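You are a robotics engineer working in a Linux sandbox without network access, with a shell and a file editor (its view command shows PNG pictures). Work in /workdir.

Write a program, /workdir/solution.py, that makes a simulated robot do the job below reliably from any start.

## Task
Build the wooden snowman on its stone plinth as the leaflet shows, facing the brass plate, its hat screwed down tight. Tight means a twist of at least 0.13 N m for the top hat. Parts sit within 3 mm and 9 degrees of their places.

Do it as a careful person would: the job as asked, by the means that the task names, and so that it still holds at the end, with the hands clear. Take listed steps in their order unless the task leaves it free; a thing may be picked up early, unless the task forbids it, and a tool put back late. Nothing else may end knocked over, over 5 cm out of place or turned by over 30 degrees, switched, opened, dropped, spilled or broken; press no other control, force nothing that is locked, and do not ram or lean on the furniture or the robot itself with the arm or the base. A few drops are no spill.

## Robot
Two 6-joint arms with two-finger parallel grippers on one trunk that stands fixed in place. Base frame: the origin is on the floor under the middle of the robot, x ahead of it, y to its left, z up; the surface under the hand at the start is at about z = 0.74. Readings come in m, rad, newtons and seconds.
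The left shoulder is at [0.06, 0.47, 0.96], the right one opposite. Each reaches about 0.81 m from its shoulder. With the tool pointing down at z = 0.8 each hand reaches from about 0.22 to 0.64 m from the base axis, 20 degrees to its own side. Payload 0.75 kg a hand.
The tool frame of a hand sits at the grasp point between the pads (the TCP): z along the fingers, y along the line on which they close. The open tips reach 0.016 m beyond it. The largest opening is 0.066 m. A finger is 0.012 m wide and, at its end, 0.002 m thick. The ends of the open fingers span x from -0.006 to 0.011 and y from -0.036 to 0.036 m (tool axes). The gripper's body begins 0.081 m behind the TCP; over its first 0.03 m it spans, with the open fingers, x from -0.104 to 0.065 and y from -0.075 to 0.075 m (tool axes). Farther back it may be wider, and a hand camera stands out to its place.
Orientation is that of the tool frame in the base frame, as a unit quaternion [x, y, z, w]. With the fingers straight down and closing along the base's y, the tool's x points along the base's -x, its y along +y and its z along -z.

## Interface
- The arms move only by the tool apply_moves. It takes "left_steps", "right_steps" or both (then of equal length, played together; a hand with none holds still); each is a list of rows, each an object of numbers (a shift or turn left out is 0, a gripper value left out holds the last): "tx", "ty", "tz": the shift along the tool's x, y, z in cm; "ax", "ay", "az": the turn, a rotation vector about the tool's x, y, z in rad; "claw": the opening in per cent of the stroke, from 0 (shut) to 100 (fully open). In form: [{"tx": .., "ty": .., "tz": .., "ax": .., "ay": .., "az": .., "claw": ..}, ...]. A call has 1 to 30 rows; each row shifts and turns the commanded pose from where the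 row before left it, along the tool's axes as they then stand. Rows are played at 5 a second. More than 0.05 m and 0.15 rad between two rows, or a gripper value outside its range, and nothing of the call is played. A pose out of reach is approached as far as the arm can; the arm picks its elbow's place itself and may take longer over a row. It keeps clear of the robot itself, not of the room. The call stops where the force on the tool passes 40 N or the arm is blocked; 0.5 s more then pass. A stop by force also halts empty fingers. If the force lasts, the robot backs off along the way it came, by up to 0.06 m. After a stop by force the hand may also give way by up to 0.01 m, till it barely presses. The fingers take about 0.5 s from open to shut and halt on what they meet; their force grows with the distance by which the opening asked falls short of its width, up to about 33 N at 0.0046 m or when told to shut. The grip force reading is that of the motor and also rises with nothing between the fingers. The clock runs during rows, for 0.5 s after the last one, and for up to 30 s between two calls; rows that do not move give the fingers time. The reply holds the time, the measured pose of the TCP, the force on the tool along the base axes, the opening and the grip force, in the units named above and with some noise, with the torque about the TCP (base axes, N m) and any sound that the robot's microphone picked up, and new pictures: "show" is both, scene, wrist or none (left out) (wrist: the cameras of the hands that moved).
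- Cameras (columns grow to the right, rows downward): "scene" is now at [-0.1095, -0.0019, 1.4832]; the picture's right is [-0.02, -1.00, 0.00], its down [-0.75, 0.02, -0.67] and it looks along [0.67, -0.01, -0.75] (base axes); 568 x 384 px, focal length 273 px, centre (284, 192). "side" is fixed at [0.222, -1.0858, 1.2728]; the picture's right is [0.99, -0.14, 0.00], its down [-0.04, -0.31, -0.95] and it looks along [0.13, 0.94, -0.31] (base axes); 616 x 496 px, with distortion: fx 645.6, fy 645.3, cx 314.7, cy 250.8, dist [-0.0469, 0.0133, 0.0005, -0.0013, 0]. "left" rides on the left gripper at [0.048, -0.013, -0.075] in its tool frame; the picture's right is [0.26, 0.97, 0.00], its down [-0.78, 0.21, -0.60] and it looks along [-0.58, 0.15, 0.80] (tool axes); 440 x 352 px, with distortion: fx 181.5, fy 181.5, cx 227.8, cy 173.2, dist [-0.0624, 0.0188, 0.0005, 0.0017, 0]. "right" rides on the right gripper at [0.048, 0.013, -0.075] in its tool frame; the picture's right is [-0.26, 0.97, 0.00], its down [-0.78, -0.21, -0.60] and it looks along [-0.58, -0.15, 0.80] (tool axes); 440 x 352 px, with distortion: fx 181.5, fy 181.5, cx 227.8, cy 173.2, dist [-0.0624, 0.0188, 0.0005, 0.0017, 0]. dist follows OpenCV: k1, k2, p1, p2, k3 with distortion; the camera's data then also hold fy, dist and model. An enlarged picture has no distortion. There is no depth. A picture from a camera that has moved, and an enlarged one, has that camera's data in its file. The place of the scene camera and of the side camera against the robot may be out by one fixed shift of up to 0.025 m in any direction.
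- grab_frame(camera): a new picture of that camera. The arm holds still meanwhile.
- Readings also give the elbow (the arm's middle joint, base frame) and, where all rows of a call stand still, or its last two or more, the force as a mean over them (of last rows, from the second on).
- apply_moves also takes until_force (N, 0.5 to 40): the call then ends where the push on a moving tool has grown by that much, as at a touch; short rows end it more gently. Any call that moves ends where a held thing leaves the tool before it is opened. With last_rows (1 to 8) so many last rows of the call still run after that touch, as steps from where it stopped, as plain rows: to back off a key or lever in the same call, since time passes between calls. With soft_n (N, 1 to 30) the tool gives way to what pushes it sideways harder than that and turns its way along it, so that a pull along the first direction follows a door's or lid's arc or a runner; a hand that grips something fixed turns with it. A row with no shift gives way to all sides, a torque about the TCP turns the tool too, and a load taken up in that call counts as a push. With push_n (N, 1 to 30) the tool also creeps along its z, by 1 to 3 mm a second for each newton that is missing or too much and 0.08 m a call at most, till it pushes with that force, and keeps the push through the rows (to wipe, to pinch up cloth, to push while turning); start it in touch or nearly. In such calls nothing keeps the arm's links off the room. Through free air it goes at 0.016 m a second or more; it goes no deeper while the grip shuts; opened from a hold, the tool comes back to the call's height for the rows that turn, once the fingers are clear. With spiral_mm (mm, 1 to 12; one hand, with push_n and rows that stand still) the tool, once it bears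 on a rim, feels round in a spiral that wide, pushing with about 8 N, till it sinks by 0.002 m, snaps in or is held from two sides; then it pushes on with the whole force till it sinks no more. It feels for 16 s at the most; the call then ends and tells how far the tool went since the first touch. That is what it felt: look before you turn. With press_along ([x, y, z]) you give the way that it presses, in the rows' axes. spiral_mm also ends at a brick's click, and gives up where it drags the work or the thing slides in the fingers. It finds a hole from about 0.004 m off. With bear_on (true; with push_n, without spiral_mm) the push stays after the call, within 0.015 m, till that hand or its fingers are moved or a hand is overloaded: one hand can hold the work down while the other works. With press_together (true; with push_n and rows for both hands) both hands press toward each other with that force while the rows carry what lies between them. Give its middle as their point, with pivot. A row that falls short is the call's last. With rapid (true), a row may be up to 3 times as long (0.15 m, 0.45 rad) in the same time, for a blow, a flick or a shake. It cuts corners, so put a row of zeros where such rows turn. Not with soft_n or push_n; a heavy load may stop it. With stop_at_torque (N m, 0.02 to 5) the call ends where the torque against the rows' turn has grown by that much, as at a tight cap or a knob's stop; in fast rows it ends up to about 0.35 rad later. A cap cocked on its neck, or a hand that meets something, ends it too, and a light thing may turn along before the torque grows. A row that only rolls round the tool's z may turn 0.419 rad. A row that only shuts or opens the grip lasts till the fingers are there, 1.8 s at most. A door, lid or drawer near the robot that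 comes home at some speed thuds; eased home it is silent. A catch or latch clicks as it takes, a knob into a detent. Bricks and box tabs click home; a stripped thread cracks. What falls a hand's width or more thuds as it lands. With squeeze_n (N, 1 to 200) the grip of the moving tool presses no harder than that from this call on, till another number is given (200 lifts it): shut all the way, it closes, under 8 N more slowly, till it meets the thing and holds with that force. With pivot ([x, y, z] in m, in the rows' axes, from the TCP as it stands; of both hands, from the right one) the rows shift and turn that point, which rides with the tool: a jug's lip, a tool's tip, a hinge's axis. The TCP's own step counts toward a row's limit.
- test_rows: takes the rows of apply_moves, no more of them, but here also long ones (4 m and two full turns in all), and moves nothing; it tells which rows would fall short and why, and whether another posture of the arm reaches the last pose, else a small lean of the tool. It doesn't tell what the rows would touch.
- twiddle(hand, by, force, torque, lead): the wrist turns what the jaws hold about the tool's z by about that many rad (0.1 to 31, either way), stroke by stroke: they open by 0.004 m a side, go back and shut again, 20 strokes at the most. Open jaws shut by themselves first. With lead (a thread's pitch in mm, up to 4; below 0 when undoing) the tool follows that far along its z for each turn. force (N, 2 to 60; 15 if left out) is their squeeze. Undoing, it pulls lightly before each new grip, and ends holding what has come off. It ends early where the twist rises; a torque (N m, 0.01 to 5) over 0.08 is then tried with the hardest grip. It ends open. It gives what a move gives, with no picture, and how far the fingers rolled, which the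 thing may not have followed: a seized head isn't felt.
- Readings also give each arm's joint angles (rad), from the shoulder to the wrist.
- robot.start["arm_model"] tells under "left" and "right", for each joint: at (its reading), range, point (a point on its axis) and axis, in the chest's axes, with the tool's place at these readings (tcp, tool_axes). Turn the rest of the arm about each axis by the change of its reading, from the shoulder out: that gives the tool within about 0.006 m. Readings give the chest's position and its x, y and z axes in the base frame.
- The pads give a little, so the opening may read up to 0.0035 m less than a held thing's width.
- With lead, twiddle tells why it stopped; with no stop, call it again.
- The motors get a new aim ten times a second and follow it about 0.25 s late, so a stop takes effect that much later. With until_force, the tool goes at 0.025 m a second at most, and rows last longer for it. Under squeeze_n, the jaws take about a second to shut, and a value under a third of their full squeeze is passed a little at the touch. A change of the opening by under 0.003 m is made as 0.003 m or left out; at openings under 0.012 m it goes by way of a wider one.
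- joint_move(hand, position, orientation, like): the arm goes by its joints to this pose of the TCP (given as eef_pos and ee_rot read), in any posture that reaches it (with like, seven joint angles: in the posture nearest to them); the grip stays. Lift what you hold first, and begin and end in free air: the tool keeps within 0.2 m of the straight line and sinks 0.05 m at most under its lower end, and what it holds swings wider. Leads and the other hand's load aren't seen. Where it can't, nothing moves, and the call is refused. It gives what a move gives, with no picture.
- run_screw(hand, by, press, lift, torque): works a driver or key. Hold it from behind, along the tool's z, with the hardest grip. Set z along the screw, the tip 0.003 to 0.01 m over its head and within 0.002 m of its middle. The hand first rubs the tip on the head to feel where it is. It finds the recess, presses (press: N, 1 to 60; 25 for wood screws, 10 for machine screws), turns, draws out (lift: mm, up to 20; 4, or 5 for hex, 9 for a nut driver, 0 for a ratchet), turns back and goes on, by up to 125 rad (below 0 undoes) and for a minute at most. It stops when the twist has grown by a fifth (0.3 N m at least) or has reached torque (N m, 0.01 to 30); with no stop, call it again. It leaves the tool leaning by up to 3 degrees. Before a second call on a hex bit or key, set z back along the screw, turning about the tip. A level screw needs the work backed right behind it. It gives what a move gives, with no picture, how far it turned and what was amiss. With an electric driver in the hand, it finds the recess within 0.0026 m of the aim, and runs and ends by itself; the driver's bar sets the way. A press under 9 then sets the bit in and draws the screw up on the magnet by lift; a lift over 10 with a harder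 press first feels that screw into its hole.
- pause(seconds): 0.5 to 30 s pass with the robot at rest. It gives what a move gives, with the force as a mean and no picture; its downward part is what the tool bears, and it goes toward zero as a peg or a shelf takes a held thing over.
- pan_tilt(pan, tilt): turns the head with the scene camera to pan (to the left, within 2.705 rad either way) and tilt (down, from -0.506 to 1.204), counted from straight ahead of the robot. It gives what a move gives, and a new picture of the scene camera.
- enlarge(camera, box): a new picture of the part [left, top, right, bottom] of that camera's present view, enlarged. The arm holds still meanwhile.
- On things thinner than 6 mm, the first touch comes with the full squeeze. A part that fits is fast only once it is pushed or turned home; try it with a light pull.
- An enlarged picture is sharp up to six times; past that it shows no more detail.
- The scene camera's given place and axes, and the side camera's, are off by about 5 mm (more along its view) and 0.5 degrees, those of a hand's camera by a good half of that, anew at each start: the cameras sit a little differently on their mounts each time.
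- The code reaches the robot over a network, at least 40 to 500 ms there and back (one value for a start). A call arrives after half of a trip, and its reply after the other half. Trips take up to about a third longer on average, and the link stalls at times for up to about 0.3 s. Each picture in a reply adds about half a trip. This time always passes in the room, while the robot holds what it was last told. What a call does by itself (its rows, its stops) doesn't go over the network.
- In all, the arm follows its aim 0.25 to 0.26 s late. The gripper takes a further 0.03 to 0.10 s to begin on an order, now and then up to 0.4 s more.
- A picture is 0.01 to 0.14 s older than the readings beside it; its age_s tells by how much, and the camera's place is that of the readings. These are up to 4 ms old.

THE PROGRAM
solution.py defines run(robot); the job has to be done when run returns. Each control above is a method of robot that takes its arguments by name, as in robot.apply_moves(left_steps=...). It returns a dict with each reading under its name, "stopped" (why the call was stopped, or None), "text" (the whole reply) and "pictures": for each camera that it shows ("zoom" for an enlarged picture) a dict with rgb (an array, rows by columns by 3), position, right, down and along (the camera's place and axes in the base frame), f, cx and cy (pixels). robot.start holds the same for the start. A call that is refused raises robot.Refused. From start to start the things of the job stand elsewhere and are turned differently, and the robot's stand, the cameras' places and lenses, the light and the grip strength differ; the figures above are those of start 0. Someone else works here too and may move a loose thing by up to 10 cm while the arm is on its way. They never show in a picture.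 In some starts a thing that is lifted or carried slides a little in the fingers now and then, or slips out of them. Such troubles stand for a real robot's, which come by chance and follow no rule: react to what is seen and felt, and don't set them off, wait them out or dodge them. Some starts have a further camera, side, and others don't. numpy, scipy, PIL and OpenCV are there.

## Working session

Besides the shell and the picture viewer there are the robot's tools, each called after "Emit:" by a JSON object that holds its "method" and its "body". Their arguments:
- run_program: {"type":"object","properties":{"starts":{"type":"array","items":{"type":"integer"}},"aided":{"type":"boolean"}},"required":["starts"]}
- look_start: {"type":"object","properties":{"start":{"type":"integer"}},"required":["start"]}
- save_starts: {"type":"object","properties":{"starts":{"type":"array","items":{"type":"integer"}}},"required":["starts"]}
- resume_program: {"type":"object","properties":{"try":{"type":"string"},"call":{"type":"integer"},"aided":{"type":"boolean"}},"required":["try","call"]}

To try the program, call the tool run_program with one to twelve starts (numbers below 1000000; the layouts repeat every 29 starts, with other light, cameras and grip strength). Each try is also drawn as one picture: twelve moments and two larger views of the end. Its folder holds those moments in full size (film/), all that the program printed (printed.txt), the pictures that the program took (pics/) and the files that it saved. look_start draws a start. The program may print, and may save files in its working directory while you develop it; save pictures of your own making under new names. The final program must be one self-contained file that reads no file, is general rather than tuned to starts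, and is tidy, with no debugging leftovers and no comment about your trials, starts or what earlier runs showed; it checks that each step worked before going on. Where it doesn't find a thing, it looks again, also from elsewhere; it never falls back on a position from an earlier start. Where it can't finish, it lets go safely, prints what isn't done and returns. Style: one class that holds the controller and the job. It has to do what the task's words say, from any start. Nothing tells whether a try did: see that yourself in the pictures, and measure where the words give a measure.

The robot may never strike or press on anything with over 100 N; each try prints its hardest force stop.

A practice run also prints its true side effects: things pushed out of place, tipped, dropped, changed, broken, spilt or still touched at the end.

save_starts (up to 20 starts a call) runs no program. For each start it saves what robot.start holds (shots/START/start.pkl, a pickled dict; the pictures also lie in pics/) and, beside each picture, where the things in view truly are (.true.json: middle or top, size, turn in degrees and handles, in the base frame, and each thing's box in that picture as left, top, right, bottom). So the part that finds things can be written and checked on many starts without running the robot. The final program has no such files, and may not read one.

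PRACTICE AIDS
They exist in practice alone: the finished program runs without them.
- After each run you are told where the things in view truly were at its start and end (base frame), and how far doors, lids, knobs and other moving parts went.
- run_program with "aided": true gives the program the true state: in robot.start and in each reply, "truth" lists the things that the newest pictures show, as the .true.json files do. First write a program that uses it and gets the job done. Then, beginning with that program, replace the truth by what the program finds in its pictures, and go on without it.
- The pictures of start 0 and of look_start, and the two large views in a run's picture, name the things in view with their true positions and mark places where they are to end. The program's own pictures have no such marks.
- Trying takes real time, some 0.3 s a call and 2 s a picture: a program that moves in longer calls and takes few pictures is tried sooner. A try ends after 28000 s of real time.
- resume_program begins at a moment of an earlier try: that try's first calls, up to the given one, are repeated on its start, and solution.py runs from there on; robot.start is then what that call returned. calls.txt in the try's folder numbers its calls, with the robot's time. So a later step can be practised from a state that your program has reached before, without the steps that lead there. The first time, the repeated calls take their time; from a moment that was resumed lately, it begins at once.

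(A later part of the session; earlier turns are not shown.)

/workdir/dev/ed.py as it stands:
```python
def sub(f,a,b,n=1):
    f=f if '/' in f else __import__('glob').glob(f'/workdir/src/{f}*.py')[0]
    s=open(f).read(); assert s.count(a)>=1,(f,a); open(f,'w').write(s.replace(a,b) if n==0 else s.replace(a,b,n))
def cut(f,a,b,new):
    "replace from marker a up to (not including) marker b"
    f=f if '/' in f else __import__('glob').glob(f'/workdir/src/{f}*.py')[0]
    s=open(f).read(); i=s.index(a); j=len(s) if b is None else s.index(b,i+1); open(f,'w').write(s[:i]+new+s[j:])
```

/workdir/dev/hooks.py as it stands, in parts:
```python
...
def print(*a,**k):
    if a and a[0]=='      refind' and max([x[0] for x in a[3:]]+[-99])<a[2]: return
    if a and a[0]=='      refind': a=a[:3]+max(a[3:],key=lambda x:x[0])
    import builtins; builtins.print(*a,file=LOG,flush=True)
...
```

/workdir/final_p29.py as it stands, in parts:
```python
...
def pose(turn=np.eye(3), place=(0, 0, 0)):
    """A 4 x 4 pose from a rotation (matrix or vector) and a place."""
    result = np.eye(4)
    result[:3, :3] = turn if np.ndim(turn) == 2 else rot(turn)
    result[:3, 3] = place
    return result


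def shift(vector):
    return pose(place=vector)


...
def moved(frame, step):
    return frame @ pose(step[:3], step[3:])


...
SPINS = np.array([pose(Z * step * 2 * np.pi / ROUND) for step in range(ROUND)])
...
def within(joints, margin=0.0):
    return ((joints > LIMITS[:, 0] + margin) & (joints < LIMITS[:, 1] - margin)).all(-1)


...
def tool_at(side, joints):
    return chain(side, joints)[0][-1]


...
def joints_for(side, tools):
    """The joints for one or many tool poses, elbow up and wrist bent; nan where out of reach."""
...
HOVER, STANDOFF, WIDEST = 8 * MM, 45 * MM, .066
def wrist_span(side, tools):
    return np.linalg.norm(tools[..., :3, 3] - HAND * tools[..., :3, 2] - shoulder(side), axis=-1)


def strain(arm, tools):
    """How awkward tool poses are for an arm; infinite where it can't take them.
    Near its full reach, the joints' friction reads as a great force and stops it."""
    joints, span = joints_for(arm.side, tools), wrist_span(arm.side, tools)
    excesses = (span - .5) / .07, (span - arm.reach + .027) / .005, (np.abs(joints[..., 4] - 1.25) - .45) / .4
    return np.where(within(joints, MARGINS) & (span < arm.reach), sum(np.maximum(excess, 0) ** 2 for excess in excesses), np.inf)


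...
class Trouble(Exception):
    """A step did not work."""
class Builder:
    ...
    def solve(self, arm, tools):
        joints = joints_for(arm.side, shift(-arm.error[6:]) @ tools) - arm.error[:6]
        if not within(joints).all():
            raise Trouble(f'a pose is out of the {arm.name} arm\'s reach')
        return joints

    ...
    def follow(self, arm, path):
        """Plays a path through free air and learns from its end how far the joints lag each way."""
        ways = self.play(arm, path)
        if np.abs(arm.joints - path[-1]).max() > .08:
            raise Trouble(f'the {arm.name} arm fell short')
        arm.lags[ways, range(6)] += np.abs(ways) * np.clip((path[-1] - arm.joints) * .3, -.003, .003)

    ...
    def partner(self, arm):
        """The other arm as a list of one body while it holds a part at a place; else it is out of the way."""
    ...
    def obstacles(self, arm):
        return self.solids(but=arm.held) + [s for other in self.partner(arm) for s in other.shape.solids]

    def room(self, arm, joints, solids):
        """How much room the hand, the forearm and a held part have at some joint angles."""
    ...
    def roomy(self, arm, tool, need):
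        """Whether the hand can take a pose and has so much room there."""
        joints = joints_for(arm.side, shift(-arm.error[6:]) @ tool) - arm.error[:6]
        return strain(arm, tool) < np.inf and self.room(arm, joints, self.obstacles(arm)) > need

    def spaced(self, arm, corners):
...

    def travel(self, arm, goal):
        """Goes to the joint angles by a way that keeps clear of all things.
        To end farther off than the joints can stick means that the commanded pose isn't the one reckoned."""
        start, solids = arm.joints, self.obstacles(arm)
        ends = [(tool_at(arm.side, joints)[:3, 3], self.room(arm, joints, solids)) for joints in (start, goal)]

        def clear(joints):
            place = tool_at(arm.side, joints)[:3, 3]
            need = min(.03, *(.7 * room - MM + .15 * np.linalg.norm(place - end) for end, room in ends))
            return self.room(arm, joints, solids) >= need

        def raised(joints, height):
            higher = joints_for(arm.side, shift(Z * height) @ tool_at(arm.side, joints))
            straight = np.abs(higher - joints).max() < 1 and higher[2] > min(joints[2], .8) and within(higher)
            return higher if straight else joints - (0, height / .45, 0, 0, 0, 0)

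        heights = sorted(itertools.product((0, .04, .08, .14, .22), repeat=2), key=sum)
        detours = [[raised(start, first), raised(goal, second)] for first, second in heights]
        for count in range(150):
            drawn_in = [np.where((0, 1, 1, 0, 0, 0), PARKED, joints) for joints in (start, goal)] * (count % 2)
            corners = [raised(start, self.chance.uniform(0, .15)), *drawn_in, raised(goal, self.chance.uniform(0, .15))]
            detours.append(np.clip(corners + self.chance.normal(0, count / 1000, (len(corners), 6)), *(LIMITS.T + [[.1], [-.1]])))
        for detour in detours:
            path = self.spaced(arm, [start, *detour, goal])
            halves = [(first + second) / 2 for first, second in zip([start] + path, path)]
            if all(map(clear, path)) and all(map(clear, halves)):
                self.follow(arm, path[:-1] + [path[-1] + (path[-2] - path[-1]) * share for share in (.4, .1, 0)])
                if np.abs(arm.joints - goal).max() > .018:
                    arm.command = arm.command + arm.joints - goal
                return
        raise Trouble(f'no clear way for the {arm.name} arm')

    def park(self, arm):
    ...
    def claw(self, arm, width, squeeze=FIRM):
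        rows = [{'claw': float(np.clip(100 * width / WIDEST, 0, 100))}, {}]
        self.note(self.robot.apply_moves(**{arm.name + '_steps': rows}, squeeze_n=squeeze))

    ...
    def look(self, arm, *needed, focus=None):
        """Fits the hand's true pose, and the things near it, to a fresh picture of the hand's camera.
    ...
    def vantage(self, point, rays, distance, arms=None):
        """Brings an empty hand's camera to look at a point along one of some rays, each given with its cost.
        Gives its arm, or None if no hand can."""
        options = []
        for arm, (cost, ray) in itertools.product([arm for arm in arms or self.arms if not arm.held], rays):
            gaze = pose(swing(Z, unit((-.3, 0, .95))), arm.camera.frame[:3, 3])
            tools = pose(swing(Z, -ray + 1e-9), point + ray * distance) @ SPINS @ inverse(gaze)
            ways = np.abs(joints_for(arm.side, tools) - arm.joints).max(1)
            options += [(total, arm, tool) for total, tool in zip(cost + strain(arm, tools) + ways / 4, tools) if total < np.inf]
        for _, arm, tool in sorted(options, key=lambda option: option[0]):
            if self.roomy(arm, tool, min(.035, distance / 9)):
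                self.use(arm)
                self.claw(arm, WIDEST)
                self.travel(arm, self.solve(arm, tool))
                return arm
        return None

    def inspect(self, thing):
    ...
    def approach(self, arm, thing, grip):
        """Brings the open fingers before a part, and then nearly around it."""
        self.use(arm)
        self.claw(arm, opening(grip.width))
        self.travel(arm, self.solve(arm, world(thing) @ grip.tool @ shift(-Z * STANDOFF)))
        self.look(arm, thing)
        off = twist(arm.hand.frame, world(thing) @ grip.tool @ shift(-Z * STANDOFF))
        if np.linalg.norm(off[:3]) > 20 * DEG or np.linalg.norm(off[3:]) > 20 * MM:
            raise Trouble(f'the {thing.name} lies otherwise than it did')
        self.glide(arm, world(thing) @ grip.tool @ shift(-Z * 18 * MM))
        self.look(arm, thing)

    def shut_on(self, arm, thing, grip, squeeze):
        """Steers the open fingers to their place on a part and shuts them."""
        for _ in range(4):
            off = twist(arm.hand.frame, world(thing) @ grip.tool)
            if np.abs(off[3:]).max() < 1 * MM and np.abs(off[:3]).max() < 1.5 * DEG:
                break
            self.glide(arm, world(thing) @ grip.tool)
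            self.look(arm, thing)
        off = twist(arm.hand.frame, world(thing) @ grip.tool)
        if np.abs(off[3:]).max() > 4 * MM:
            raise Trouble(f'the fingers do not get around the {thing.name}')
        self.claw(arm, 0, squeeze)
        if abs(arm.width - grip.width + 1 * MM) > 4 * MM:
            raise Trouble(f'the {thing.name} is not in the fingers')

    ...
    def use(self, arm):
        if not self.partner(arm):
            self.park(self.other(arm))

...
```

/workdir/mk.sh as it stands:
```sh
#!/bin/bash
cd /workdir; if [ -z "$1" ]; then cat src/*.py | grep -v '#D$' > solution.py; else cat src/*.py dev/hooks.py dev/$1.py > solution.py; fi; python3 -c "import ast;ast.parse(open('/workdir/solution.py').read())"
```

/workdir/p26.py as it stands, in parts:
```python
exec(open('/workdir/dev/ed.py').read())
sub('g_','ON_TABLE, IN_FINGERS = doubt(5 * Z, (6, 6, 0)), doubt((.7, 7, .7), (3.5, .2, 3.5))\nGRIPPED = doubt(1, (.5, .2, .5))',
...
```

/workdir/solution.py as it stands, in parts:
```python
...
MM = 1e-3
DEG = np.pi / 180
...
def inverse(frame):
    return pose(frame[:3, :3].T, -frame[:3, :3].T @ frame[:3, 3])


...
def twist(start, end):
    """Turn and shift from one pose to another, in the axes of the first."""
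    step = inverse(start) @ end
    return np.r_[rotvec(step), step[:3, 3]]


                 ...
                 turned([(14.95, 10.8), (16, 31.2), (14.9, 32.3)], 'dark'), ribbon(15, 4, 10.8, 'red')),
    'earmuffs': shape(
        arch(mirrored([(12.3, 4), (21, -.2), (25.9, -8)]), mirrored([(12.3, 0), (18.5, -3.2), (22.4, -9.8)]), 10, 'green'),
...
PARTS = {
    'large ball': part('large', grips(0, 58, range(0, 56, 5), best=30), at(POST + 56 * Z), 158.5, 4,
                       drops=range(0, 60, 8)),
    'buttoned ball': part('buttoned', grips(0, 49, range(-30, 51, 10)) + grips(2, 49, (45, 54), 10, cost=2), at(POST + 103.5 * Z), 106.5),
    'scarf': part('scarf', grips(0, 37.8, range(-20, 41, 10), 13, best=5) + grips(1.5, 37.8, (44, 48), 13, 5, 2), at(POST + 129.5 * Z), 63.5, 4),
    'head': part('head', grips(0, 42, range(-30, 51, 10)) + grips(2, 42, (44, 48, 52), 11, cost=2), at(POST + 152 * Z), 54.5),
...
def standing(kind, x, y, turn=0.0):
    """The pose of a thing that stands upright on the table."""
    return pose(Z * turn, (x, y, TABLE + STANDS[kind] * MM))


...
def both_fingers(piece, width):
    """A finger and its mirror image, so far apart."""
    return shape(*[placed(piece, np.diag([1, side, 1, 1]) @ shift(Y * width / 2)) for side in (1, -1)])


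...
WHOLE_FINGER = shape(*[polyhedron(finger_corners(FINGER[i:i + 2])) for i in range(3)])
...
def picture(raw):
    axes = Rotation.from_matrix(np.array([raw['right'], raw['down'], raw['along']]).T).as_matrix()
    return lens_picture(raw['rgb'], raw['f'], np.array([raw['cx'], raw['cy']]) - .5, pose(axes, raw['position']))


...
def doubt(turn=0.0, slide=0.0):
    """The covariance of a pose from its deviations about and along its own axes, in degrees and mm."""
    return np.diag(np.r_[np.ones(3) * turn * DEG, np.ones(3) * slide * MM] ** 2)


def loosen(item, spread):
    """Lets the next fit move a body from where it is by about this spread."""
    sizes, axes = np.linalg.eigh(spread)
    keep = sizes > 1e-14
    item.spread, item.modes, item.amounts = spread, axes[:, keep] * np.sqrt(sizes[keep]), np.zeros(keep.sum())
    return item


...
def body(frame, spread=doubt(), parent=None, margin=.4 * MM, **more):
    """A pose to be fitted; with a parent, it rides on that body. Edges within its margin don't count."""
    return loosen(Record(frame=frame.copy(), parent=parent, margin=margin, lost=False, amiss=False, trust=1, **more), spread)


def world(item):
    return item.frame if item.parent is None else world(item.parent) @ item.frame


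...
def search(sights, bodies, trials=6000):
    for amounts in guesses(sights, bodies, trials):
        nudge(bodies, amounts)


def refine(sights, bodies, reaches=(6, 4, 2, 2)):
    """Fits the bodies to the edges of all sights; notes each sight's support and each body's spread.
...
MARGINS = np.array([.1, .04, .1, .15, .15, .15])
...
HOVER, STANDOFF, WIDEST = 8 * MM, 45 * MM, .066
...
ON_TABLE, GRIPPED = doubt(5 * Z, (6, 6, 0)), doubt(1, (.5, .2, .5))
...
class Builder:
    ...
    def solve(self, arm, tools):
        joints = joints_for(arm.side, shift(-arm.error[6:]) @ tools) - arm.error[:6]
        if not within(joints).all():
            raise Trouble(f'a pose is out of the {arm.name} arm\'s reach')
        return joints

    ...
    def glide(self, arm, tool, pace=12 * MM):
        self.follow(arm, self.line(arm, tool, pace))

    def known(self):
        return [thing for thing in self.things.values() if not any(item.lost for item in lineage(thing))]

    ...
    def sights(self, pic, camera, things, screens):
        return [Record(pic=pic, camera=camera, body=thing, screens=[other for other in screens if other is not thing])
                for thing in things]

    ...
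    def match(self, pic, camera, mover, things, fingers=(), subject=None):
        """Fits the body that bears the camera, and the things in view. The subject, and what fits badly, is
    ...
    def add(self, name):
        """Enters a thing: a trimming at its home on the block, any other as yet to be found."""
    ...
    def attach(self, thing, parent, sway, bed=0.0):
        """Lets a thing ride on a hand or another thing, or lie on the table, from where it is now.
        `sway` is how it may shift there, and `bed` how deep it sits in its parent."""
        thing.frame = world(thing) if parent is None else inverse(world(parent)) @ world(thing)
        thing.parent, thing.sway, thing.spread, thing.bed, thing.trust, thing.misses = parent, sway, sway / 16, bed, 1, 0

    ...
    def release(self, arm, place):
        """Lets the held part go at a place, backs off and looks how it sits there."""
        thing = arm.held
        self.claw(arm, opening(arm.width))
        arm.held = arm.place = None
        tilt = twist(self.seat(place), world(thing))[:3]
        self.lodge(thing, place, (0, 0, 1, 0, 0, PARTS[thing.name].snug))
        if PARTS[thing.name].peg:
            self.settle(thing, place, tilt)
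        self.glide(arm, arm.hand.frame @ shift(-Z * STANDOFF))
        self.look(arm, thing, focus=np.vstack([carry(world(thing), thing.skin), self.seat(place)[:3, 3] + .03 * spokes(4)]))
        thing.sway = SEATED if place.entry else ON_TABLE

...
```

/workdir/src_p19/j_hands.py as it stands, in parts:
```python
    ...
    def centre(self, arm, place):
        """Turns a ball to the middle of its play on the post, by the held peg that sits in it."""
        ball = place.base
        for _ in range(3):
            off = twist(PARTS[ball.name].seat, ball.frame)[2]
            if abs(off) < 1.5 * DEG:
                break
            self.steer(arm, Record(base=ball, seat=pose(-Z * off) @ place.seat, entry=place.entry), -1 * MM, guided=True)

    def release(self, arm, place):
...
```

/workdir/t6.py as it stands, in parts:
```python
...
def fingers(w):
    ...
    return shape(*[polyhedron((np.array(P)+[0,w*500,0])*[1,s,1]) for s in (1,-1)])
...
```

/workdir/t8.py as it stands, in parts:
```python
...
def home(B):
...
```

View /workdir/m.png

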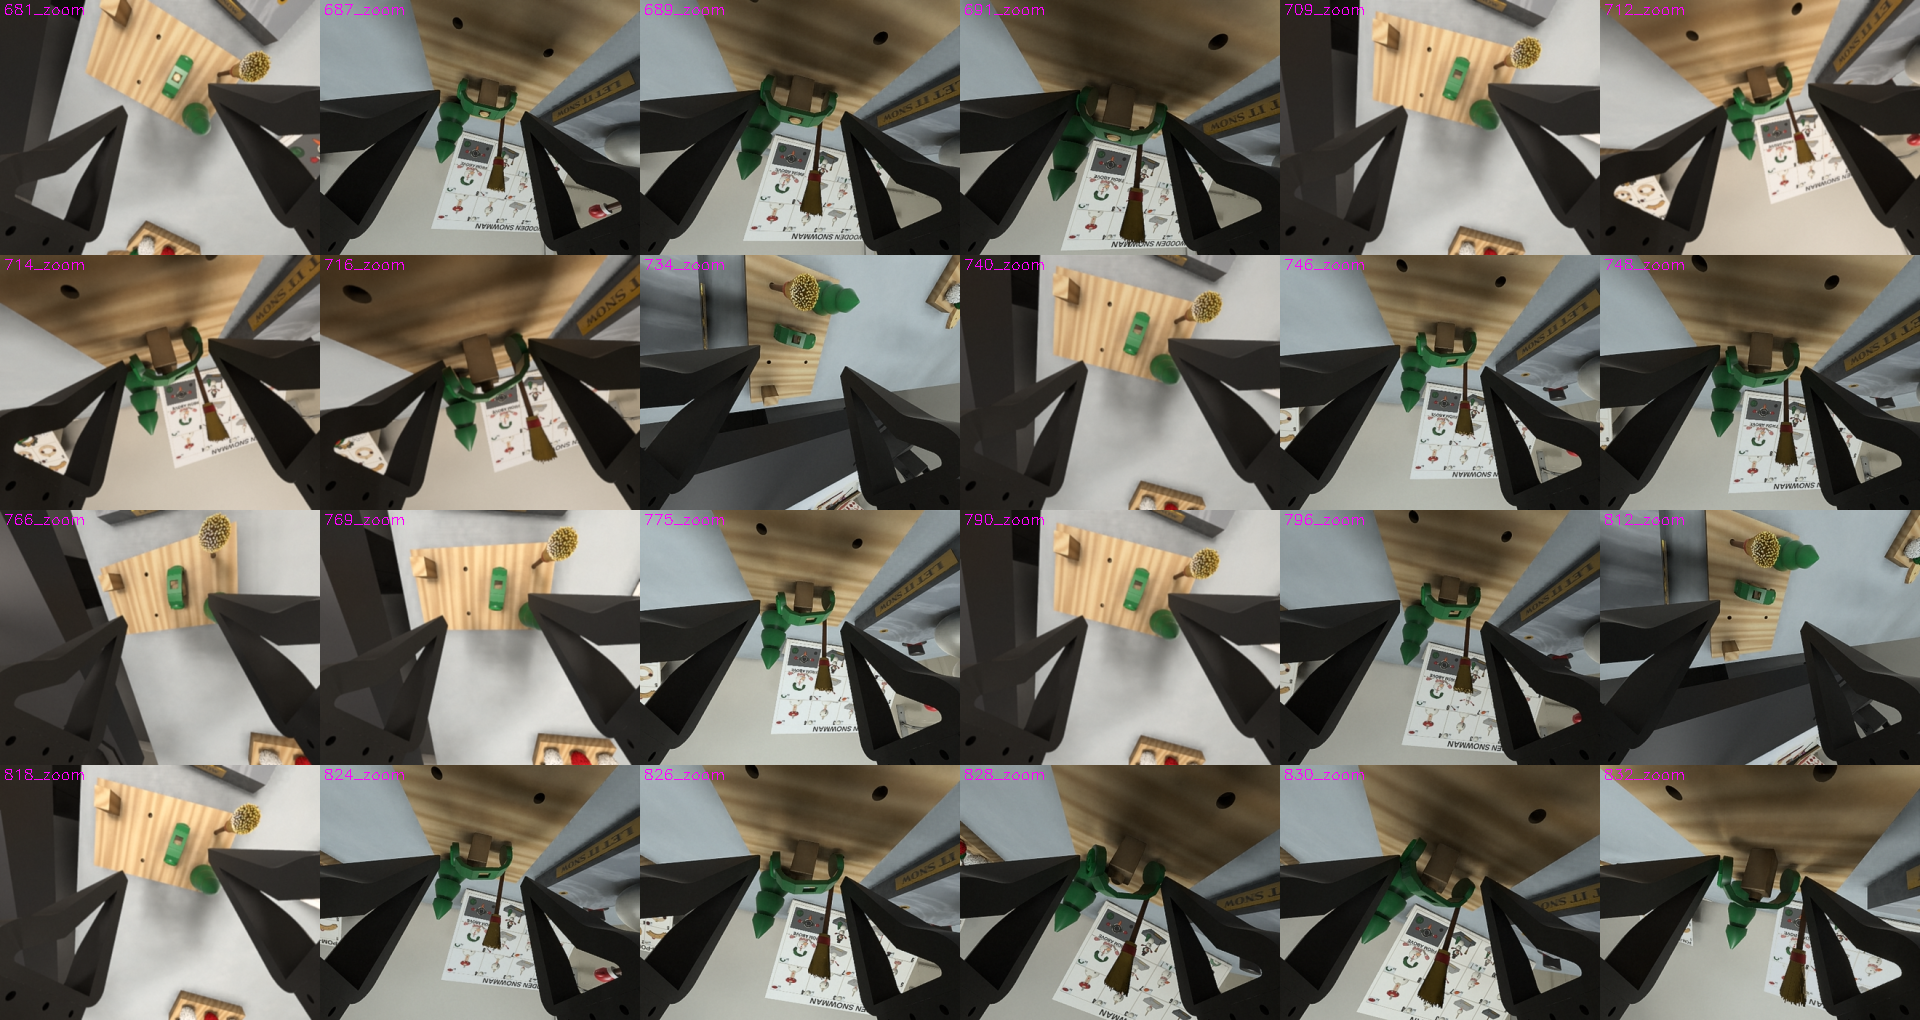

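```bash
cd /workdir; cat > /tmp/j.py <<'E'
import json,sys
exec(open('/workdir/final_p29.py').read())
np.set_printoptions(precision=3,suppress=True)
def cam(n,side='zoom'):
    j=json.load(open(f'/workdir/runs/054_start128/pics/{n:03d}_{side}.json')); return pose(np.array([j['right'],j['down'],j['along']]).T,j['position'])
mount=pose(np.array([[.26,.97,0],[-.78,.21,-.60],[-.58,.15,.80]]).T,(.048,-.013,-.075))
for n in (687,689,691,712,714,716,746,748,830,832,834,861,863):
    t=cam(n)@np.linalg.inv(mount); u,_,v=np.linalg.svd(t[:3,:3]); t[:3,:3]=u@v
    print(n,t[:3,3],t[:3,2],joints_for(1,t),round(wrist_span(1,t),3))
E
python3 /tmp/j.py; python3 - <<'E'
import pickle,glob
s=pickle.load(open(sorted(glob.glob('/workdir/shots/*/start.pkl'))[0],'rb'))
print([j['range'] for j in s['arm_model']['left']['joints']] if 'joints' in s['arm_model']['left'] else s['arm_model']['left'])
E
grep -n "strain(\|within(\|\.solve(" src/*.py | cut -c1-170
```

```text
687 [ 0.346 -0.07   0.825] [ 0.457 -0.006 -0.889] [ 1.224  0.982  0.84  -0.48   1.184  1.464] 0.575
689 [ 0.366 -0.061  0.806] [ 0.453  0.    -0.891] [ 1.186  1.01   0.849 -0.48   1.142  1.451] 0.574
691 [ 0.374 -0.062  0.79 ] [ 0.452  0.006 -0.892] [ 1.174  1.058  0.806 -0.481  1.137  1.442] 0.578
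712 [ 0.339 -0.065  0.823] [ 0.634  0.201 -0.746] [ 1.313  1.17   0.57  -0.731  1.478  1.068] 0.595
714 [ 0.356 -0.063  0.802] [ 0.634  0.186 -0.751] [ 1.281  1.203  0.571 -0.732  1.416  1.049] 0.595
716 [ 0.368 -0.06   0.788] [ 0.645  0.185 -0.741] [ 1.265  1.229  0.572 -0.752  1.383  1.063] 0.595
746 [ 0.35  -0.065  0.833] [ 0.474  0.007 -0.881] [ 1.221  0.964  0.855 -0.502  1.195  1.337] 0.573
748 [ 0.364 -0.063  0.807] [ 0.469  0.015 -0.883] [ 1.197  1.021  0.83  -0.502  1.165  1.319] 0.576
830 [ 0.373 -0.059  0.799] [ 0.427 -0.174 -0.887] [ 1.139  0.898  1.1   -0.44   0.831  1.572] 0.545
832 [ 0.376 -0.059  0.794] [ 0.531 -0.303 -0.792] [ 1.15   0.837  1.315 -0.745  0.561  1.367] 0.513
834 [ 0.38  -0.06   0.793] [ 0.476 -0.466 -0.746] [ 1.095  0.794  1.445 -0.827  0.289  1.318] 0.492
861 [ 0.374 -0.055  0.809] [ 0.524 -0.43  -0.735] [ 1.126  0.753  1.473 -0.942  0.364  1.598] 0.486
863 [ 0.384 -0.063  0.793] [ 0.534 -0.467 -0.705] [ 1.112  0.808  1.449 -1.125  0.305  1.775] 0.491
{'at': [1.04214, 0.13998, 0.0, 1.33762, -0.00157, 1.67429, 1.04179], 'range': [[-3.05433, 3.05433], [-1.81514, 1.22173], [0.0, 0.0], [0.03491, 3.10669], [-3.05433, 3.05433], [-1.8326, 2.19911], [-3.05433, 3.05433]], 'point': [[0.06, 0.47, -0.048], [0.06, 0.47, 0.0], [0.06, 0.47, 0.0], [0.1108, 0.383, 0.2888], [0.2113, 0.211, 0.3074], [0.2615, 0.125, 0.3167], [0.2611, 0.126, 0.212]], 'axis': [[0.0, 0.0, -1.0], [0.8635, 0.5043, 0.0], [0.0, 0.0, 0.0], [0.8635, 0.5043, 0.0], [-0.5021, 0.8598, -0.0931], [0.8634, 0.5044, 0.0016], [0.0037, -0.0096, 0.9999]], 'slides': [False, False, False, False, False, False, False], 'tcp': [0.2608, 0.1269, 0.117], 'tool_axes': [[-1.0, -0.0005, 0.0029], [-0.0005, 1.0, 0.0096], [-0.0029, 0.0096, -1.0]]}
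src/d_fit.py:231:            step = np.linalg.solve(information, rates.T @ (trust * offsets) - amounts)
src/e_arm.py:16:def within(joints, margin=0.0):
src/e_arm.py:74:    return joints + np.linalg.solve(rates.T @ rates + np.eye(6), rates.T @ (twist(tool, read) * weights))
src/f_plan.py:10:def strain(arm, tools):
src/f_plan.py:15:    return np.where(within(joints, MARGINS) & (span < arm.reach), sum(np.maximum(excess, 0) ** 2 for excess in excesses), np.inf)
src/f_plan.py:57:        reach = np.where(rolls < 1.2, strain(arm, ways).max(0), np.inf)
src/g_builder.py:58:        if not within(joints).all():
src/g_builder.py:105:        return self.solve(arm, np.array([moved(start, step * share) for share in shares]))
src/g_builder.py:144:        return strain(arm, tool) < np.inf and self.room(arm, joints, self.obstacles(arm)) > need
src/g_builder.py:169:            straight = np.abs(higher - joints).max() < 1 and higher[2] > min(joints[2], .8) and within(higher)
src/h_see.py:137:            options += [(total, arm, tool) for total, tool in zip(cost + strain(arm, tools) + ways / 4, tools) if total < np.inf]
src/h_see.py:142:                self.travel(arm, self.solve(arm, tool))
src/i_plan.py:199:            costs, joints = strain(arm, tools), joints_for(arm.side, tools)
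src/j_hands.py:7:        self.travel(arm, self.solve(arm, world(thing) @ grip.tool @ shift(-Z * STANDOFF)))
src/j_hands.py:124:                self.travel(arm, self.solve(arm, tool))
src/j_hands.py:202:        costs = strain(arm, tools) + costs[costs < costs.min() + 4] - room[:, None] / (20 * MM)
src/j_hands.py:206:            if strain(arm, way).max() < np.inf and crowding(arm, way, opening(arm.width), self.solids(but=thing)) < 1:
src/j_hands.py:208:                self.travel(arm, self.solve(arm, above))
src/j_hands.py:236:        self.play(arm, self.solve(arm, world(hat) @ turns @ hold))
```

View /workdir/runs/054_start128/pics/691_zoom.png

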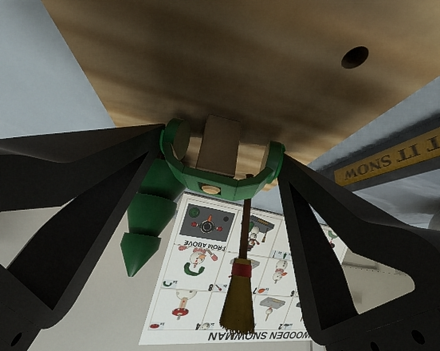

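```bash
cd /workdir; python3 - <<'E'
exec(open('/workdir/dev/ed.py').read())
sub('g_','''    def travel(self, arm, goal):
        """Goes to the joint angles by a way that keeps clear of all things.
        To end farther off than the joints can stick means that the commanded pose isn't the one reckoned."""
''','''    def way(self, arm, goal, tries=150):
        """A path to the joint angles that keeps clear of all things, or None."""
''')
sub('g_','for count in range(150):','for count in range(tries):')
sub('g_','''                self.follow(arm, path[:-1] + [path[-1] + (path[-2] - path[-1]) * share for share in (.4, .1, 0)])
                if np.abs(arm.joints - goal).max() > .018:
                    arm.command = arm.command + arm.joints - goal
                return
        raise Trouble(f'no clear way for the {arm.name} arm')
''','''                return path[:-1] + [path[-1] + (path[-2] - path[-1]) * share for share in (.4, .1, 0)]
        return None

    def travel(self, arm, goal, path=None):
        """Goes to the joint angles by a clear way.
        To end farther off than the joints can stick means that the commanded pose isn't the one reckoned."""
        path = path or self.way(arm, goal)
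        if not path:
            raise Trouble(f'no clear way for the {arm.name} arm')
        self.follow(arm, path)
        if np.abs(arm.joints - goal).max() > .018:
            arm.command = arm.command + arm.joints - goal
''')
sub('h_see','''        for _, arm, tool in sorted(options, key=lambda option: option[0]):
            if self.roomy(arm, tool, min(.035, distance / 9)):
                self.use(arm)
                self.claw(arm, WIDEST)
                self.travel(arm, self.solve(arm, tool))
                return arm
        return None
''','''        options = ((arm, tool) for _, arm, tool in sorted(options, key=lambda option: option[0])
                   if self.roomy(arm, tool, min(.035, distance / 9)))
        for arm, tool in itertools.islice(options, 0, 25, 4):
            self.use(arm)
            self.claw(arm, WIDEST)
            goal = self.solve(arm, tool)
            path = self.way(arm, goal, 20 if self.partner(arm) else 150)
            if path:
                self.travel(arm, goal, path)
                return arm
        return None
''')
sub('g_','''        joints = joints_for(arm.side, shift(-arm.error[6:]) @ tool) - arm.error[:6]
        return strain(arm, tool) < np.inf and self.room(arm, joints, self.obstacles(arm)) > need
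''','''        joints = joints_for(arm.side, shift(-arm.error[6:]) @ tool) - arm.error[:6]
        return strain(arm, tool) < np.inf and within(joints) and self.room(arm, joints, self.obstacles(arm)) > need
''')
E
grep -n -A32 "^def refind" src/d_fit.py; grep -n -A14 "^def loosen\|^def body\|^def picture" src/d_fit.py | head -70; grep -h "a pose is out" -B7 runs/052_start114/log.txt | cut -c1-200 | head -30
```

```text
248:def refind(sight, sights, fingers):
249-    """Seeks a body anew as far as it can sway, and takes a new pose if that fits it and its riders clearly better.
250-    As a slide along its axis shifts few of its edges, those slides are all tried, too."""
251-    item = sight.body
252-    group = [other for other in sights if any(link is item for link in lineage(other.body))]
253-    lead = 2 + .03 * sight.count + 10 * (item.kind in ('plinth', 'block', 'large'))
254-    best = (sum(map(merit, group)) + lead, dict(vars(item)))
255-    start, wide, bare = item.frame, item.spread + item.sway, Record(**{**vars(sight), 'screens': fingers})
256-    notes = [round(best[0], 1)]  #D
257-    loosen(item, wide)
258-    for frame in [moved(start, item.modes @ amounts) for amounts in guesses([bare], [item], 15000, 3)] + [None]:
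259-        item.frame = slid(sight, best[1]['frame'], 3.5 * np.sqrt(wide[5, 5])) if frame is None else frame
260-        loosen(item, wide)
261-        item.amounts = np.linalg.lstsq(item.modes, twist(start, item.frame), rcond=None)[0]
262-        refine([bare], [item], (4, 2))
263-        refine([sight], [item], (2,))
264-        best = max(best, (sum(map(merit, group)), dict(vars(item), anchor=item.frame)), key=lambda option: option[0])
265-        notes.append((round(sum(map(merit, group)), 1), twist(start, item.frame)[[0, 1, 3, 4, 5]] / [DEG, DEG, MM, MM, MM], frame is None))  #D
266-    print('      refind', item.name, *notes)  #D
267-    vars(item).update(best[1])
268-
269-
270-def fittest(sight, frames, bonus=0.0):
271-    merits = []
272-    for sight.body.frame in frames:
273-        merits.append(merit(sight))
274-    return frames[np.argmax(np.add(merits, bonus))]
275-
276-
277-def slid(sight, frame, reach):
278-    return fittest(sight, [frame @ shift(Z * step) for step in np.linspace(-reach, reach, 1 + int(2 * reach / MM))])
279-
280-
11:def picture(raw):
12-    axes = Rotation.from_matrix(np.array([raw['right'], raw['down'], raw['along']]).T).as_matrix()
13-    return lens_picture(raw['rgb'], raw['f'], np.array([raw['cx'], raw['cy']]) - .5, pose(axes, raw['position']))
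14-
15-
16-def shrunk(pic, factor):
17-    small = cv2.resize(pic.colours, None, fx=1 / factor, fy=1 / factor, interpolation=cv2.INTER_AREA)
18-    return lens_picture(small, pic.focal / factor, (pic.centre + .5) / factor - .5, pic.told)
19-
20-
21-def blanked(pic, camera, solids):
22-    """A picture without the edges that lie on some solids."""
23-    mask = np.ones(pic.size[::-1], np.float32)
24-    for item in solids:
25-        corners = carry(inverse(camera), item.facets.reshape(-1, 3))
--
41:def loosen(item, spread):
42-    """Lets the next fit move a body from where it is by about this spread."""
43-    sizes, axes = np.linalg.eigh(spread)
44-    keep = sizes > 1e-14
45-    item.spread, item.modes, item.amounts = spread, axes[:, keep] * np.sqrt(sizes[keep]), np.zeros(keep.sum())
46-    return item
47-
48-
49-def about(frame, spread):
50-    """A spread about a frame that is given in a body's axes, as a spread of the body's own pose."""
51-    turn = frame[:3, :3]
52-    lever = np.block([[turn, 0 * turn], [np.cross(frame[:3, 3], turn.T).T, turn]])
53-    return lever @ spread @ lever.T
54-
55-
56:def body(frame, spread=doubt(), parent=None, margin=.4 * MM, **more):
57-    """A pose to be fitted; with a parent, it rides on that body. Edges within its margin don't count."""
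58-    return loosen(Record(frame=frame.copy(), parent=parent, margin=margin, lost=False, amiss=False, trust=1, **more), spread)
59-
60-
61-def world(item):
62-    return item.frame if item.parent is None else world(item.parent) @ item.frame
63-
64-
65-def lineage(item):
66-    return [] if item is None else [item] + lineage(item.parent)
67-
68-
69-def crossed(points, rays, lengths, solids, margin):
70-    """Which of the rays from some points cross one of the solids, grown by the margin."""
steer -3.0 [-2.78 -2.28  0.39  0.02 -0.25  0.85] [0. 0.] 1.2
      refind left arm 49.4 50.5 [ 0.   -0.08  0.07 -0.    0.13] False
  [146 c354] plinth:16/1.00 largeb:29/0.93 button:121/0.88 scarf:30/1.00 head:16/0.88 leftar:104/0.78 [-0.01  0.01  0.01  0.14  0.14 -0.02]
steer 0.0 [-0.16  0.18  0.32 -2.19  0.2   0.6 ] [0. 0.] -93.5
  [147 c356] plinth:11/1.00 largeb:26/0.96 button:114/0.84 scarf:32/0.97 head:14/0.93 leftar:103/0.79 [-0.01  0.01 -0.05  0.04 -0.1   0.12]
steer 0.0 [-0.61  0.15 -1.52 -1.28  0.48  0.52] [0. 0.] -93.5
CENTRE 1.1910053918063073
Starting afresh: a pose is out of the right arm's reach.

Starting afresh: a pose is out of the right arm's reach.

Starting afresh: a pose is out of the right arm's reach.
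```

```bash
cd /workdir; python3 - <<'E'
exec(open('/workdir/dev/ed.py').read())
sub('f_','''def strain(arm, tools):''','''def readings_for(arm, tools):
    """What an arm's joints must read for its tool to be truly at one or many poses."""
    return joints_for(arm.side, shift(-arm.error[6:]) @ tools) - arm.error[:6]


def strain(arm, tools):''')
sub('f_','''    return np.where(within(joints, MARGINS) & (span < arm.reach), sum(''','''    able = within(joints, MARGINS) & within(readings_for(arm, tools), .005) & (span < arm.reach)
    return np.where(able, sum(''')
sub('g_','''        joints = joints_for(arm.side, shift(-arm.error[6:]) @ tool) - arm.error[:6]
        return strain(arm, tool) < np.inf and within(joints) and self.room(arm, joints, self.obstacles(arm)) > need
''','''        return strain(arm, tool) < np.inf and self.room(arm, readings_for(arm, tool), self.obstacles(arm)) > need
''')
sub('g_','''        joints = joints_for(arm.side, shift(-arm.error[6:]) @ tools) - arm.error[:6]
        if not within''','''        joints = readings_for(arm, tools)
        if not within''')
sub('g_','''    def known(self):''','''    def back_off(self, arm):
        """Draws the open fingers straight back, as far as the arm's reach allows."""
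        tools = [arm.hand.frame @ shift(-Z * STANDOFF * share) for share in (1, .8, .6, .4, .2)]
        self.glide(arm, next((tool for tool in tools if within(readings_for(arm, tool))), tools[0]))

    def known(self):''')
sub('j_','self.glide(arm, arm.hand.frame @ shift(-Z * STANDOFF))','self.back_off(arm)',0)
sub('k_','self.glide(arm, arm.hand.frame @ shift(-Z * STANDOFF))','self.back_off(arm)',0)
E
./mk.sh; cat > /tmp/r.py <<'E'
import json,sys
exec(open('/workdir/solution.py').read())
from PIL import Image
np.set_printoptions(precision=2,suppress=True,linewidth=200)
def raw(n,side='zoom'):
    j=json.load(open(f'/workdir/runs/054_start128/pics/{n:03d}_{side}.json')); j['rgb']=np.array(Image.open(f'/workdir/runs/054_start128/pics/{n:03d}_{side}.png').convert('RGB')); return j
mount=pose(Rotation.from_matrix(np.array([[.26,.97,0],[-.78,.21,-.60],[-.58,.15,.80]]).T).as_matrix(),(.048,-.013,-.075))
b=Builder.__new__(Builder); b.things={}
for name in ('block','leaflet','plinth',*PARTS): b.add(name)
for name,(x,y,t) in dict(block=(.35,-.071,-88),plinth=(.371,.11,-5)).items():
    th=b.things[name]; th.frame=standing(name,x,y,t*DEG); th.lost=False; b.attach(th,None,ON_TABLE); th.spread=doubt(.3*Z,(.5,.5,0))
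for n in ('nose','left arm','right arm'): b.things[n].lost=True
hand=body(np.eye(4)); camera=body(mount,parent=hand); fingers=body(np.eye(4),parent=hand,margin=1.5*MM); fingers.shape=both_fingers(WHOLE_FINGER,.066)
err=np.eye(4)
for i,n in enumerate((687,687,687,689,691,712,714,716)):
    pic=picture(raw(n)); told=pic.told@inverse(mount); hand.frame=told@err
    near=[t for t in b.known() if t.kind!='leaflet']
    if i<3:
        ss=b.sights(pic,camera,near,[*b.known(),fingers]); loosen(hand,doubt(3,6)); search(ss,[hand],30000); refine(ss,[hand],(8,5,3,2))
    missed=b.match(pic,camera,loosen(hand,doubt(.4,1.) if n!=712 else doubt(2,4)),near,[fingers])
    err=inverse(told)@hand.frame; e=b.things['earmuffs']
    print(n,missed,twist(np.eye(4),err)/np.repeat([DEG,MM],3),{t.name:round(t.support,2) for t in near},'ear',twist(PARTS['earmuffs'].home.mouth@shift(-Z*5*MM),e.frame)/np.repeat([DEG,MM],3),'in hand',(inverse(hand.frame)@world(e)@np.array([0,0,-.017,1]))[:3]/MM)
E
timeout 200 python3 /tmp/r.py; sed -n 632,641p runs/054_start128/calls.txt
```

```text
687 [] [-0.53 -2.43  3.31  1.07 -1.2   5.71] {'block': np.float64(0.96), 'plinth': np.float64(0.77), 'earmuffs': np.float64(0.78), 'tree': np.float64(0.9), 'broom': np.float64(0.92)} ear [-0.07  0.01  0.15  0.11 -0.   -0.07] in hand [-4.46  1.37 49.08]
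687 [] [-0.52 -2.42  3.27  1.04 -1.13  5.74] {'block': np.float64(0.96), 'plinth': np.float64(0.76), 'earmuffs': np.float64(0.79), 'tree': np.float64(0.91), 'broom': np.float64(0.97)} ear [-0.07  0.09  0.19  0.13  0.02 -0.09] in hand [-4.44  1.36 49.07]
687 [] [-0.51 -2.43  3.26  1.05 -1.09  5.75] {'block': np.float64(0.96), 'plinth': np.float64(0.76), 'earmuffs': np.float64(0.78), 'tree': np.float64(0.91), 'broom': np.float64(0.96)} ear [-0.09  0.13  0.22  0.14  0.04 -0.11] in hand [-4.44  1.36 49.08]
689 [] [-0.49 -2.5   3.32  1.04 -0.98  5.57] {'block': np.float64(0.96), 'plinth': np.float64(0.62), 'earmuffs': np.float64(0.76), 'tree': np.float64(1.0), 'broom': np.float64(0.97)} ear [-0.08  0.16  0.25  0.16  0.02 -0.06] in hand [ 3.75 -7.58 23.  ]
691 [] [-0.49 -2.43  3.36  1.18 -0.96  5.59] {'block': np.float64(0.8), 'plinth': np.float64(0.48), 'earmuffs': np.float64(0.61), 'tree': np.float64(0.94), 'broom': np.float64(0.92)} ear [ 0.25  4.67  8.28 -0.88  0.48  0.5 ] in hand [ 2.08 -5.    4.88]
712 [] [ 1.28 -0.2   0.96 -9.57 -3.91  3.37] {'block': np.float64(0.53), 'plinth': np.float64(0.56), 'earmuffs': np.float64(0.45), 'tree': np.float64(0.77), 'broom': np.float64(0.95)} ear [ 0.24  5.09 -1.12 -0.97  0.66  0.77] in hand [ 3.47 -6.55 52.51]
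714 ['plinth'] [  1.31  -0.18   0.94 -10.13  -3.71   3.94] {'block': np.float64(0.87), 'plinth': np.float64(0.38), 'earmuffs': np.float64(0.49), 'tree': np.float64(0.77), 'broom': np.float64(0.96)} ear [ 0.78  4.6  -1.77 -1.11  0.77  0.84] in hand [ 5.39 -3.46 24.5 ]
716 ['earmuffs'] [  1.27  -0.1    0.84 -10.15  -3.84   3.84] {'block': np.float64(0.83), 'plinth': np.float64(0.42), 'earmuffs': np.float64(0.38), 'tree': np.float64(0.78), 'broom': np.float64(0.95)} ear [ 0.78  4.6  -1.77 -1.11  0.77  0.84] in hand [ 5.38 -3.36  6.23]
632 1318.6 s enlarge
633 1321.1 s apply_moves
634 1321.6 s enlarge
635 1323.9 s apply_moves
636 1324.4 s enlarge
637 1326.2 s apply_moves
638 1328.7 s apply_moves
639 1335.9 s apply_moves
640 1338.0 s apply_moves
641 1339.2 s joint_move
```

```bash
cd /workdir; python3 - <<'E'
exec(open('/workdir/dev/ed.py').read())
sub('j_','''        self.glide(arm, world(thing) @ grip.tool @ shift(-Z * 18 * MM))
        self.look(arm, thing)
''','''        for _ in range(3):
            self.glide(arm, world(thing) @ grip.tool @ shift(-Z * 20 * MM))
            self.look(arm, thing)
            if abs(twist(world(thing) @ grip.tool, arm.hand.frame)[4]) < 1.5 * MM:
                break
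''')
sub('j_','''            if np.abs(off[3:]).max() < 1 * MM and np.abs(off[:3]).max() < 1.5 * DEG:
                break
            self.glide(arm, world(thing) @ grip.tool)
''','''            if np.abs(off[3:]).max() < 1 * MM and np.abs(off[:3]).max() < 1.5 * DEG:
                break
            reachable = within(readings_for(arm, world(thing) @ grip.tool))
            self.glide(arm, moved(arm.hand.frame, off * np.repeat([reachable, 1], 3)))
''')
E
./mk.sh; python3 dev/unused.py; diff final_p29.py solution.py; python3 - <<'E'
exec(open('/workdir/solution.py').read())
arm=Record(side=1,error=np.zeros(9),reach=.595)
t=tool_at(1,np.array([1.174,1.058,.806,-.481,1.137,1.442]))
print(strain(arm,t),strain(arm,t@SPINS).shape,strain(arm,np.array([t@SPINS]*3)).shape,within(readings_for(arm,t)),np.repeat([np.True_,1],3))
E
cp solution.py final_p30.py; cp -r src src_p30
```

```text
unused def __init__
undefined set()
never read {'_', '__init__'}
attrs never read set()
self attrs undefined set()
while [599, 609, 732, 1138, 1841]
824a825,829
> def readings_for(arm, tools):
>     """What an arm's joints must read for its tool to be truly at one or many poses."""
>     return joints_for(arm.side, shift(-arm.error[6:]) @ tools) - arm.error[:6]
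> 
> 
830c835,836
<     return np.where(within(joints, MARGINS) & (span < arm.reach), sum(np.maximum(excess, 0) ** 2 for excess in excesses), np.inf)
---
>     able = within(joints, MARGINS) & within(readings_for(arm, tools), .005) & (span < arm.reach)
>     return np.where(able, sum(np.maximum(excess, 0) ** 2 for excess in excesses), np.inf)
946c952
<         joints = joints_for(arm.side, shift(-arm.error[6:]) @ tools) - arm.error[:6]
---
>         joints = readings_for(arm, tools)
998a1005,1009
>     def back_off(self, arm):
>         """Draws the open fingers straight back, as far as the arm's reach allows."""
>         tools = [arm.hand.frame @ shift(-Z * STANDOFF * share) for share in (1, .8, .6, .4, .2)]
>         self.glide(arm, next((tool for tool in tools if within(readings_for(arm, tool))), tools[0]))
> 
1032,1033c1043
<         joints = joints_for(arm.side, shift(-arm.error[6:]) @ tool) - arm.error[:6]
<         return strain(arm, tool) < np.inf and self.room(arm, joints, self.obstacles(arm)) > need
---
>         return strain(arm, tool) < np.inf and self.room(arm, readings_for(arm, tool), self.obstacles(arm)) > need
1045,1047c1055,1056
<     def travel(self, arm, goal):
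<         """Goes to the joint angles by a way that keeps clear of all things.
<         To end farther off than the joints can stick means that the commanded pose isn't the one reckoned."""
---
>     def way(self, arm, goal, tries=150):
>         """A path to the joint angles that keeps clear of all things, or None."""
1063c1072
<         for count in range(150):
---
>         for count in range(tries):
1071,1075c1080,1091
<                 self.follow(arm, path[:-1] + [path[-1] + (path[-2] - path[-1]) * share for share in (.4, .1, 0)])
<                 if np.abs(arm.joints - goal).max() > .018:
<                     arm.command = arm.command + arm.joints - goal
<                 return
<         raise Trouble(f'no clear way for the {arm.name} arm')
---
>                 return path[:-1] + [path[-1] + (path[-2] - path[-1]) * share for share in (.4, .1, 0)]
>         return None
> 
>     def travel(self, arm, goal, path=None):
>         """Goes to the joint angles by a clear way.
>         To end farther off than the joints can stick means that the commanded pose isn't the one reckoned."""
>         path = path or self.way(arm, goal)
>         if not path:
>             raise Trouble(f'no clear way for the {arm.name} arm')
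>         self.follow(arm, path)
>         if np.abs(arm.joints - goal).max() > .018:
>             arm.command = arm.command + arm.joints - goal
1220,1224c1236,1244
<         for _, arm, tool in sorted(options, key=lambda option: option[0]):
<             if self.roomy(arm, tool, min(.035, distance / 9)):
<                 self.use(arm)
<                 self.claw(arm, WIDEST)
<                 self.travel(arm, self.solve(arm, tool))
---
>         options = ((arm, tool) for _, arm, tool in sorted(options, key=lambda option: option[0])
>                    if self.roomy(arm, tool, min(.035, distance / 9)))
>         for arm, tool in itertools.islice(options, 0, 25, 4):
>             self.use(arm)
>             self.claw(arm, WIDEST)
>             goal = self.solve(arm, tool)
>             path = self.way(arm, goal, 20 if self.partner(arm) else 150)
>             if path:
>                 self.travel(arm, goal, path)
1593,1594c1613,1617
<         self.glide(arm, world(thing) @ grip.tool @ shift(-Z * 18 * MM))
<         self.look(arm, thing)
---
>         for _ in range(3):
>             self.glide(arm, world(thing) @ grip.tool @ shift(-Z * 20 * MM))
>             self.look(arm, thing)
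>             if abs(twist(world(thing) @ grip.tool, arm.hand.frame)[4]) < 1.5 * MM:
>                 break
1602c1625,1626
<             self.glide(arm, world(thing) @ grip.tool)
---
>             reachable = within(readings_for(arm, world(thing) @ grip.tool))
>             self.glide(arm, moved(arm.hand.frame, off * np.repeat([reachable, 1], 3)))
1758c1782
<         self.glide(arm, arm.hand.frame @ shift(-Z * STANDOFF))
---
>         self.back_off(arm)
1835c1859
<                 self.glide(arm, arm.hand.frame @ shift(-Z * STANDOFF))
---
>                 self.back_off(arm)
1899c1923
<             self.glide(arm, arm.hand.frame @ shift(-Z * STANDOFF))
---
>             self.back_off(arm)
5.150326340566962 (24,) (3, 24) True [1 1 1 1 1 1]
```

```bash
cd /workdir && cmp solution.py final_p30.py && python3 -c "import ast;ast.parse(open('solution.py').read())" && wc -l solution.py && python3 dev/unused.py | tail -5
```

```text
2056 solution.py
undefined set()
never read {'_', '__init__'}
attrs never read set()
self attrs undefined set()
while [599, 609, 732, 1138, 1841]
```

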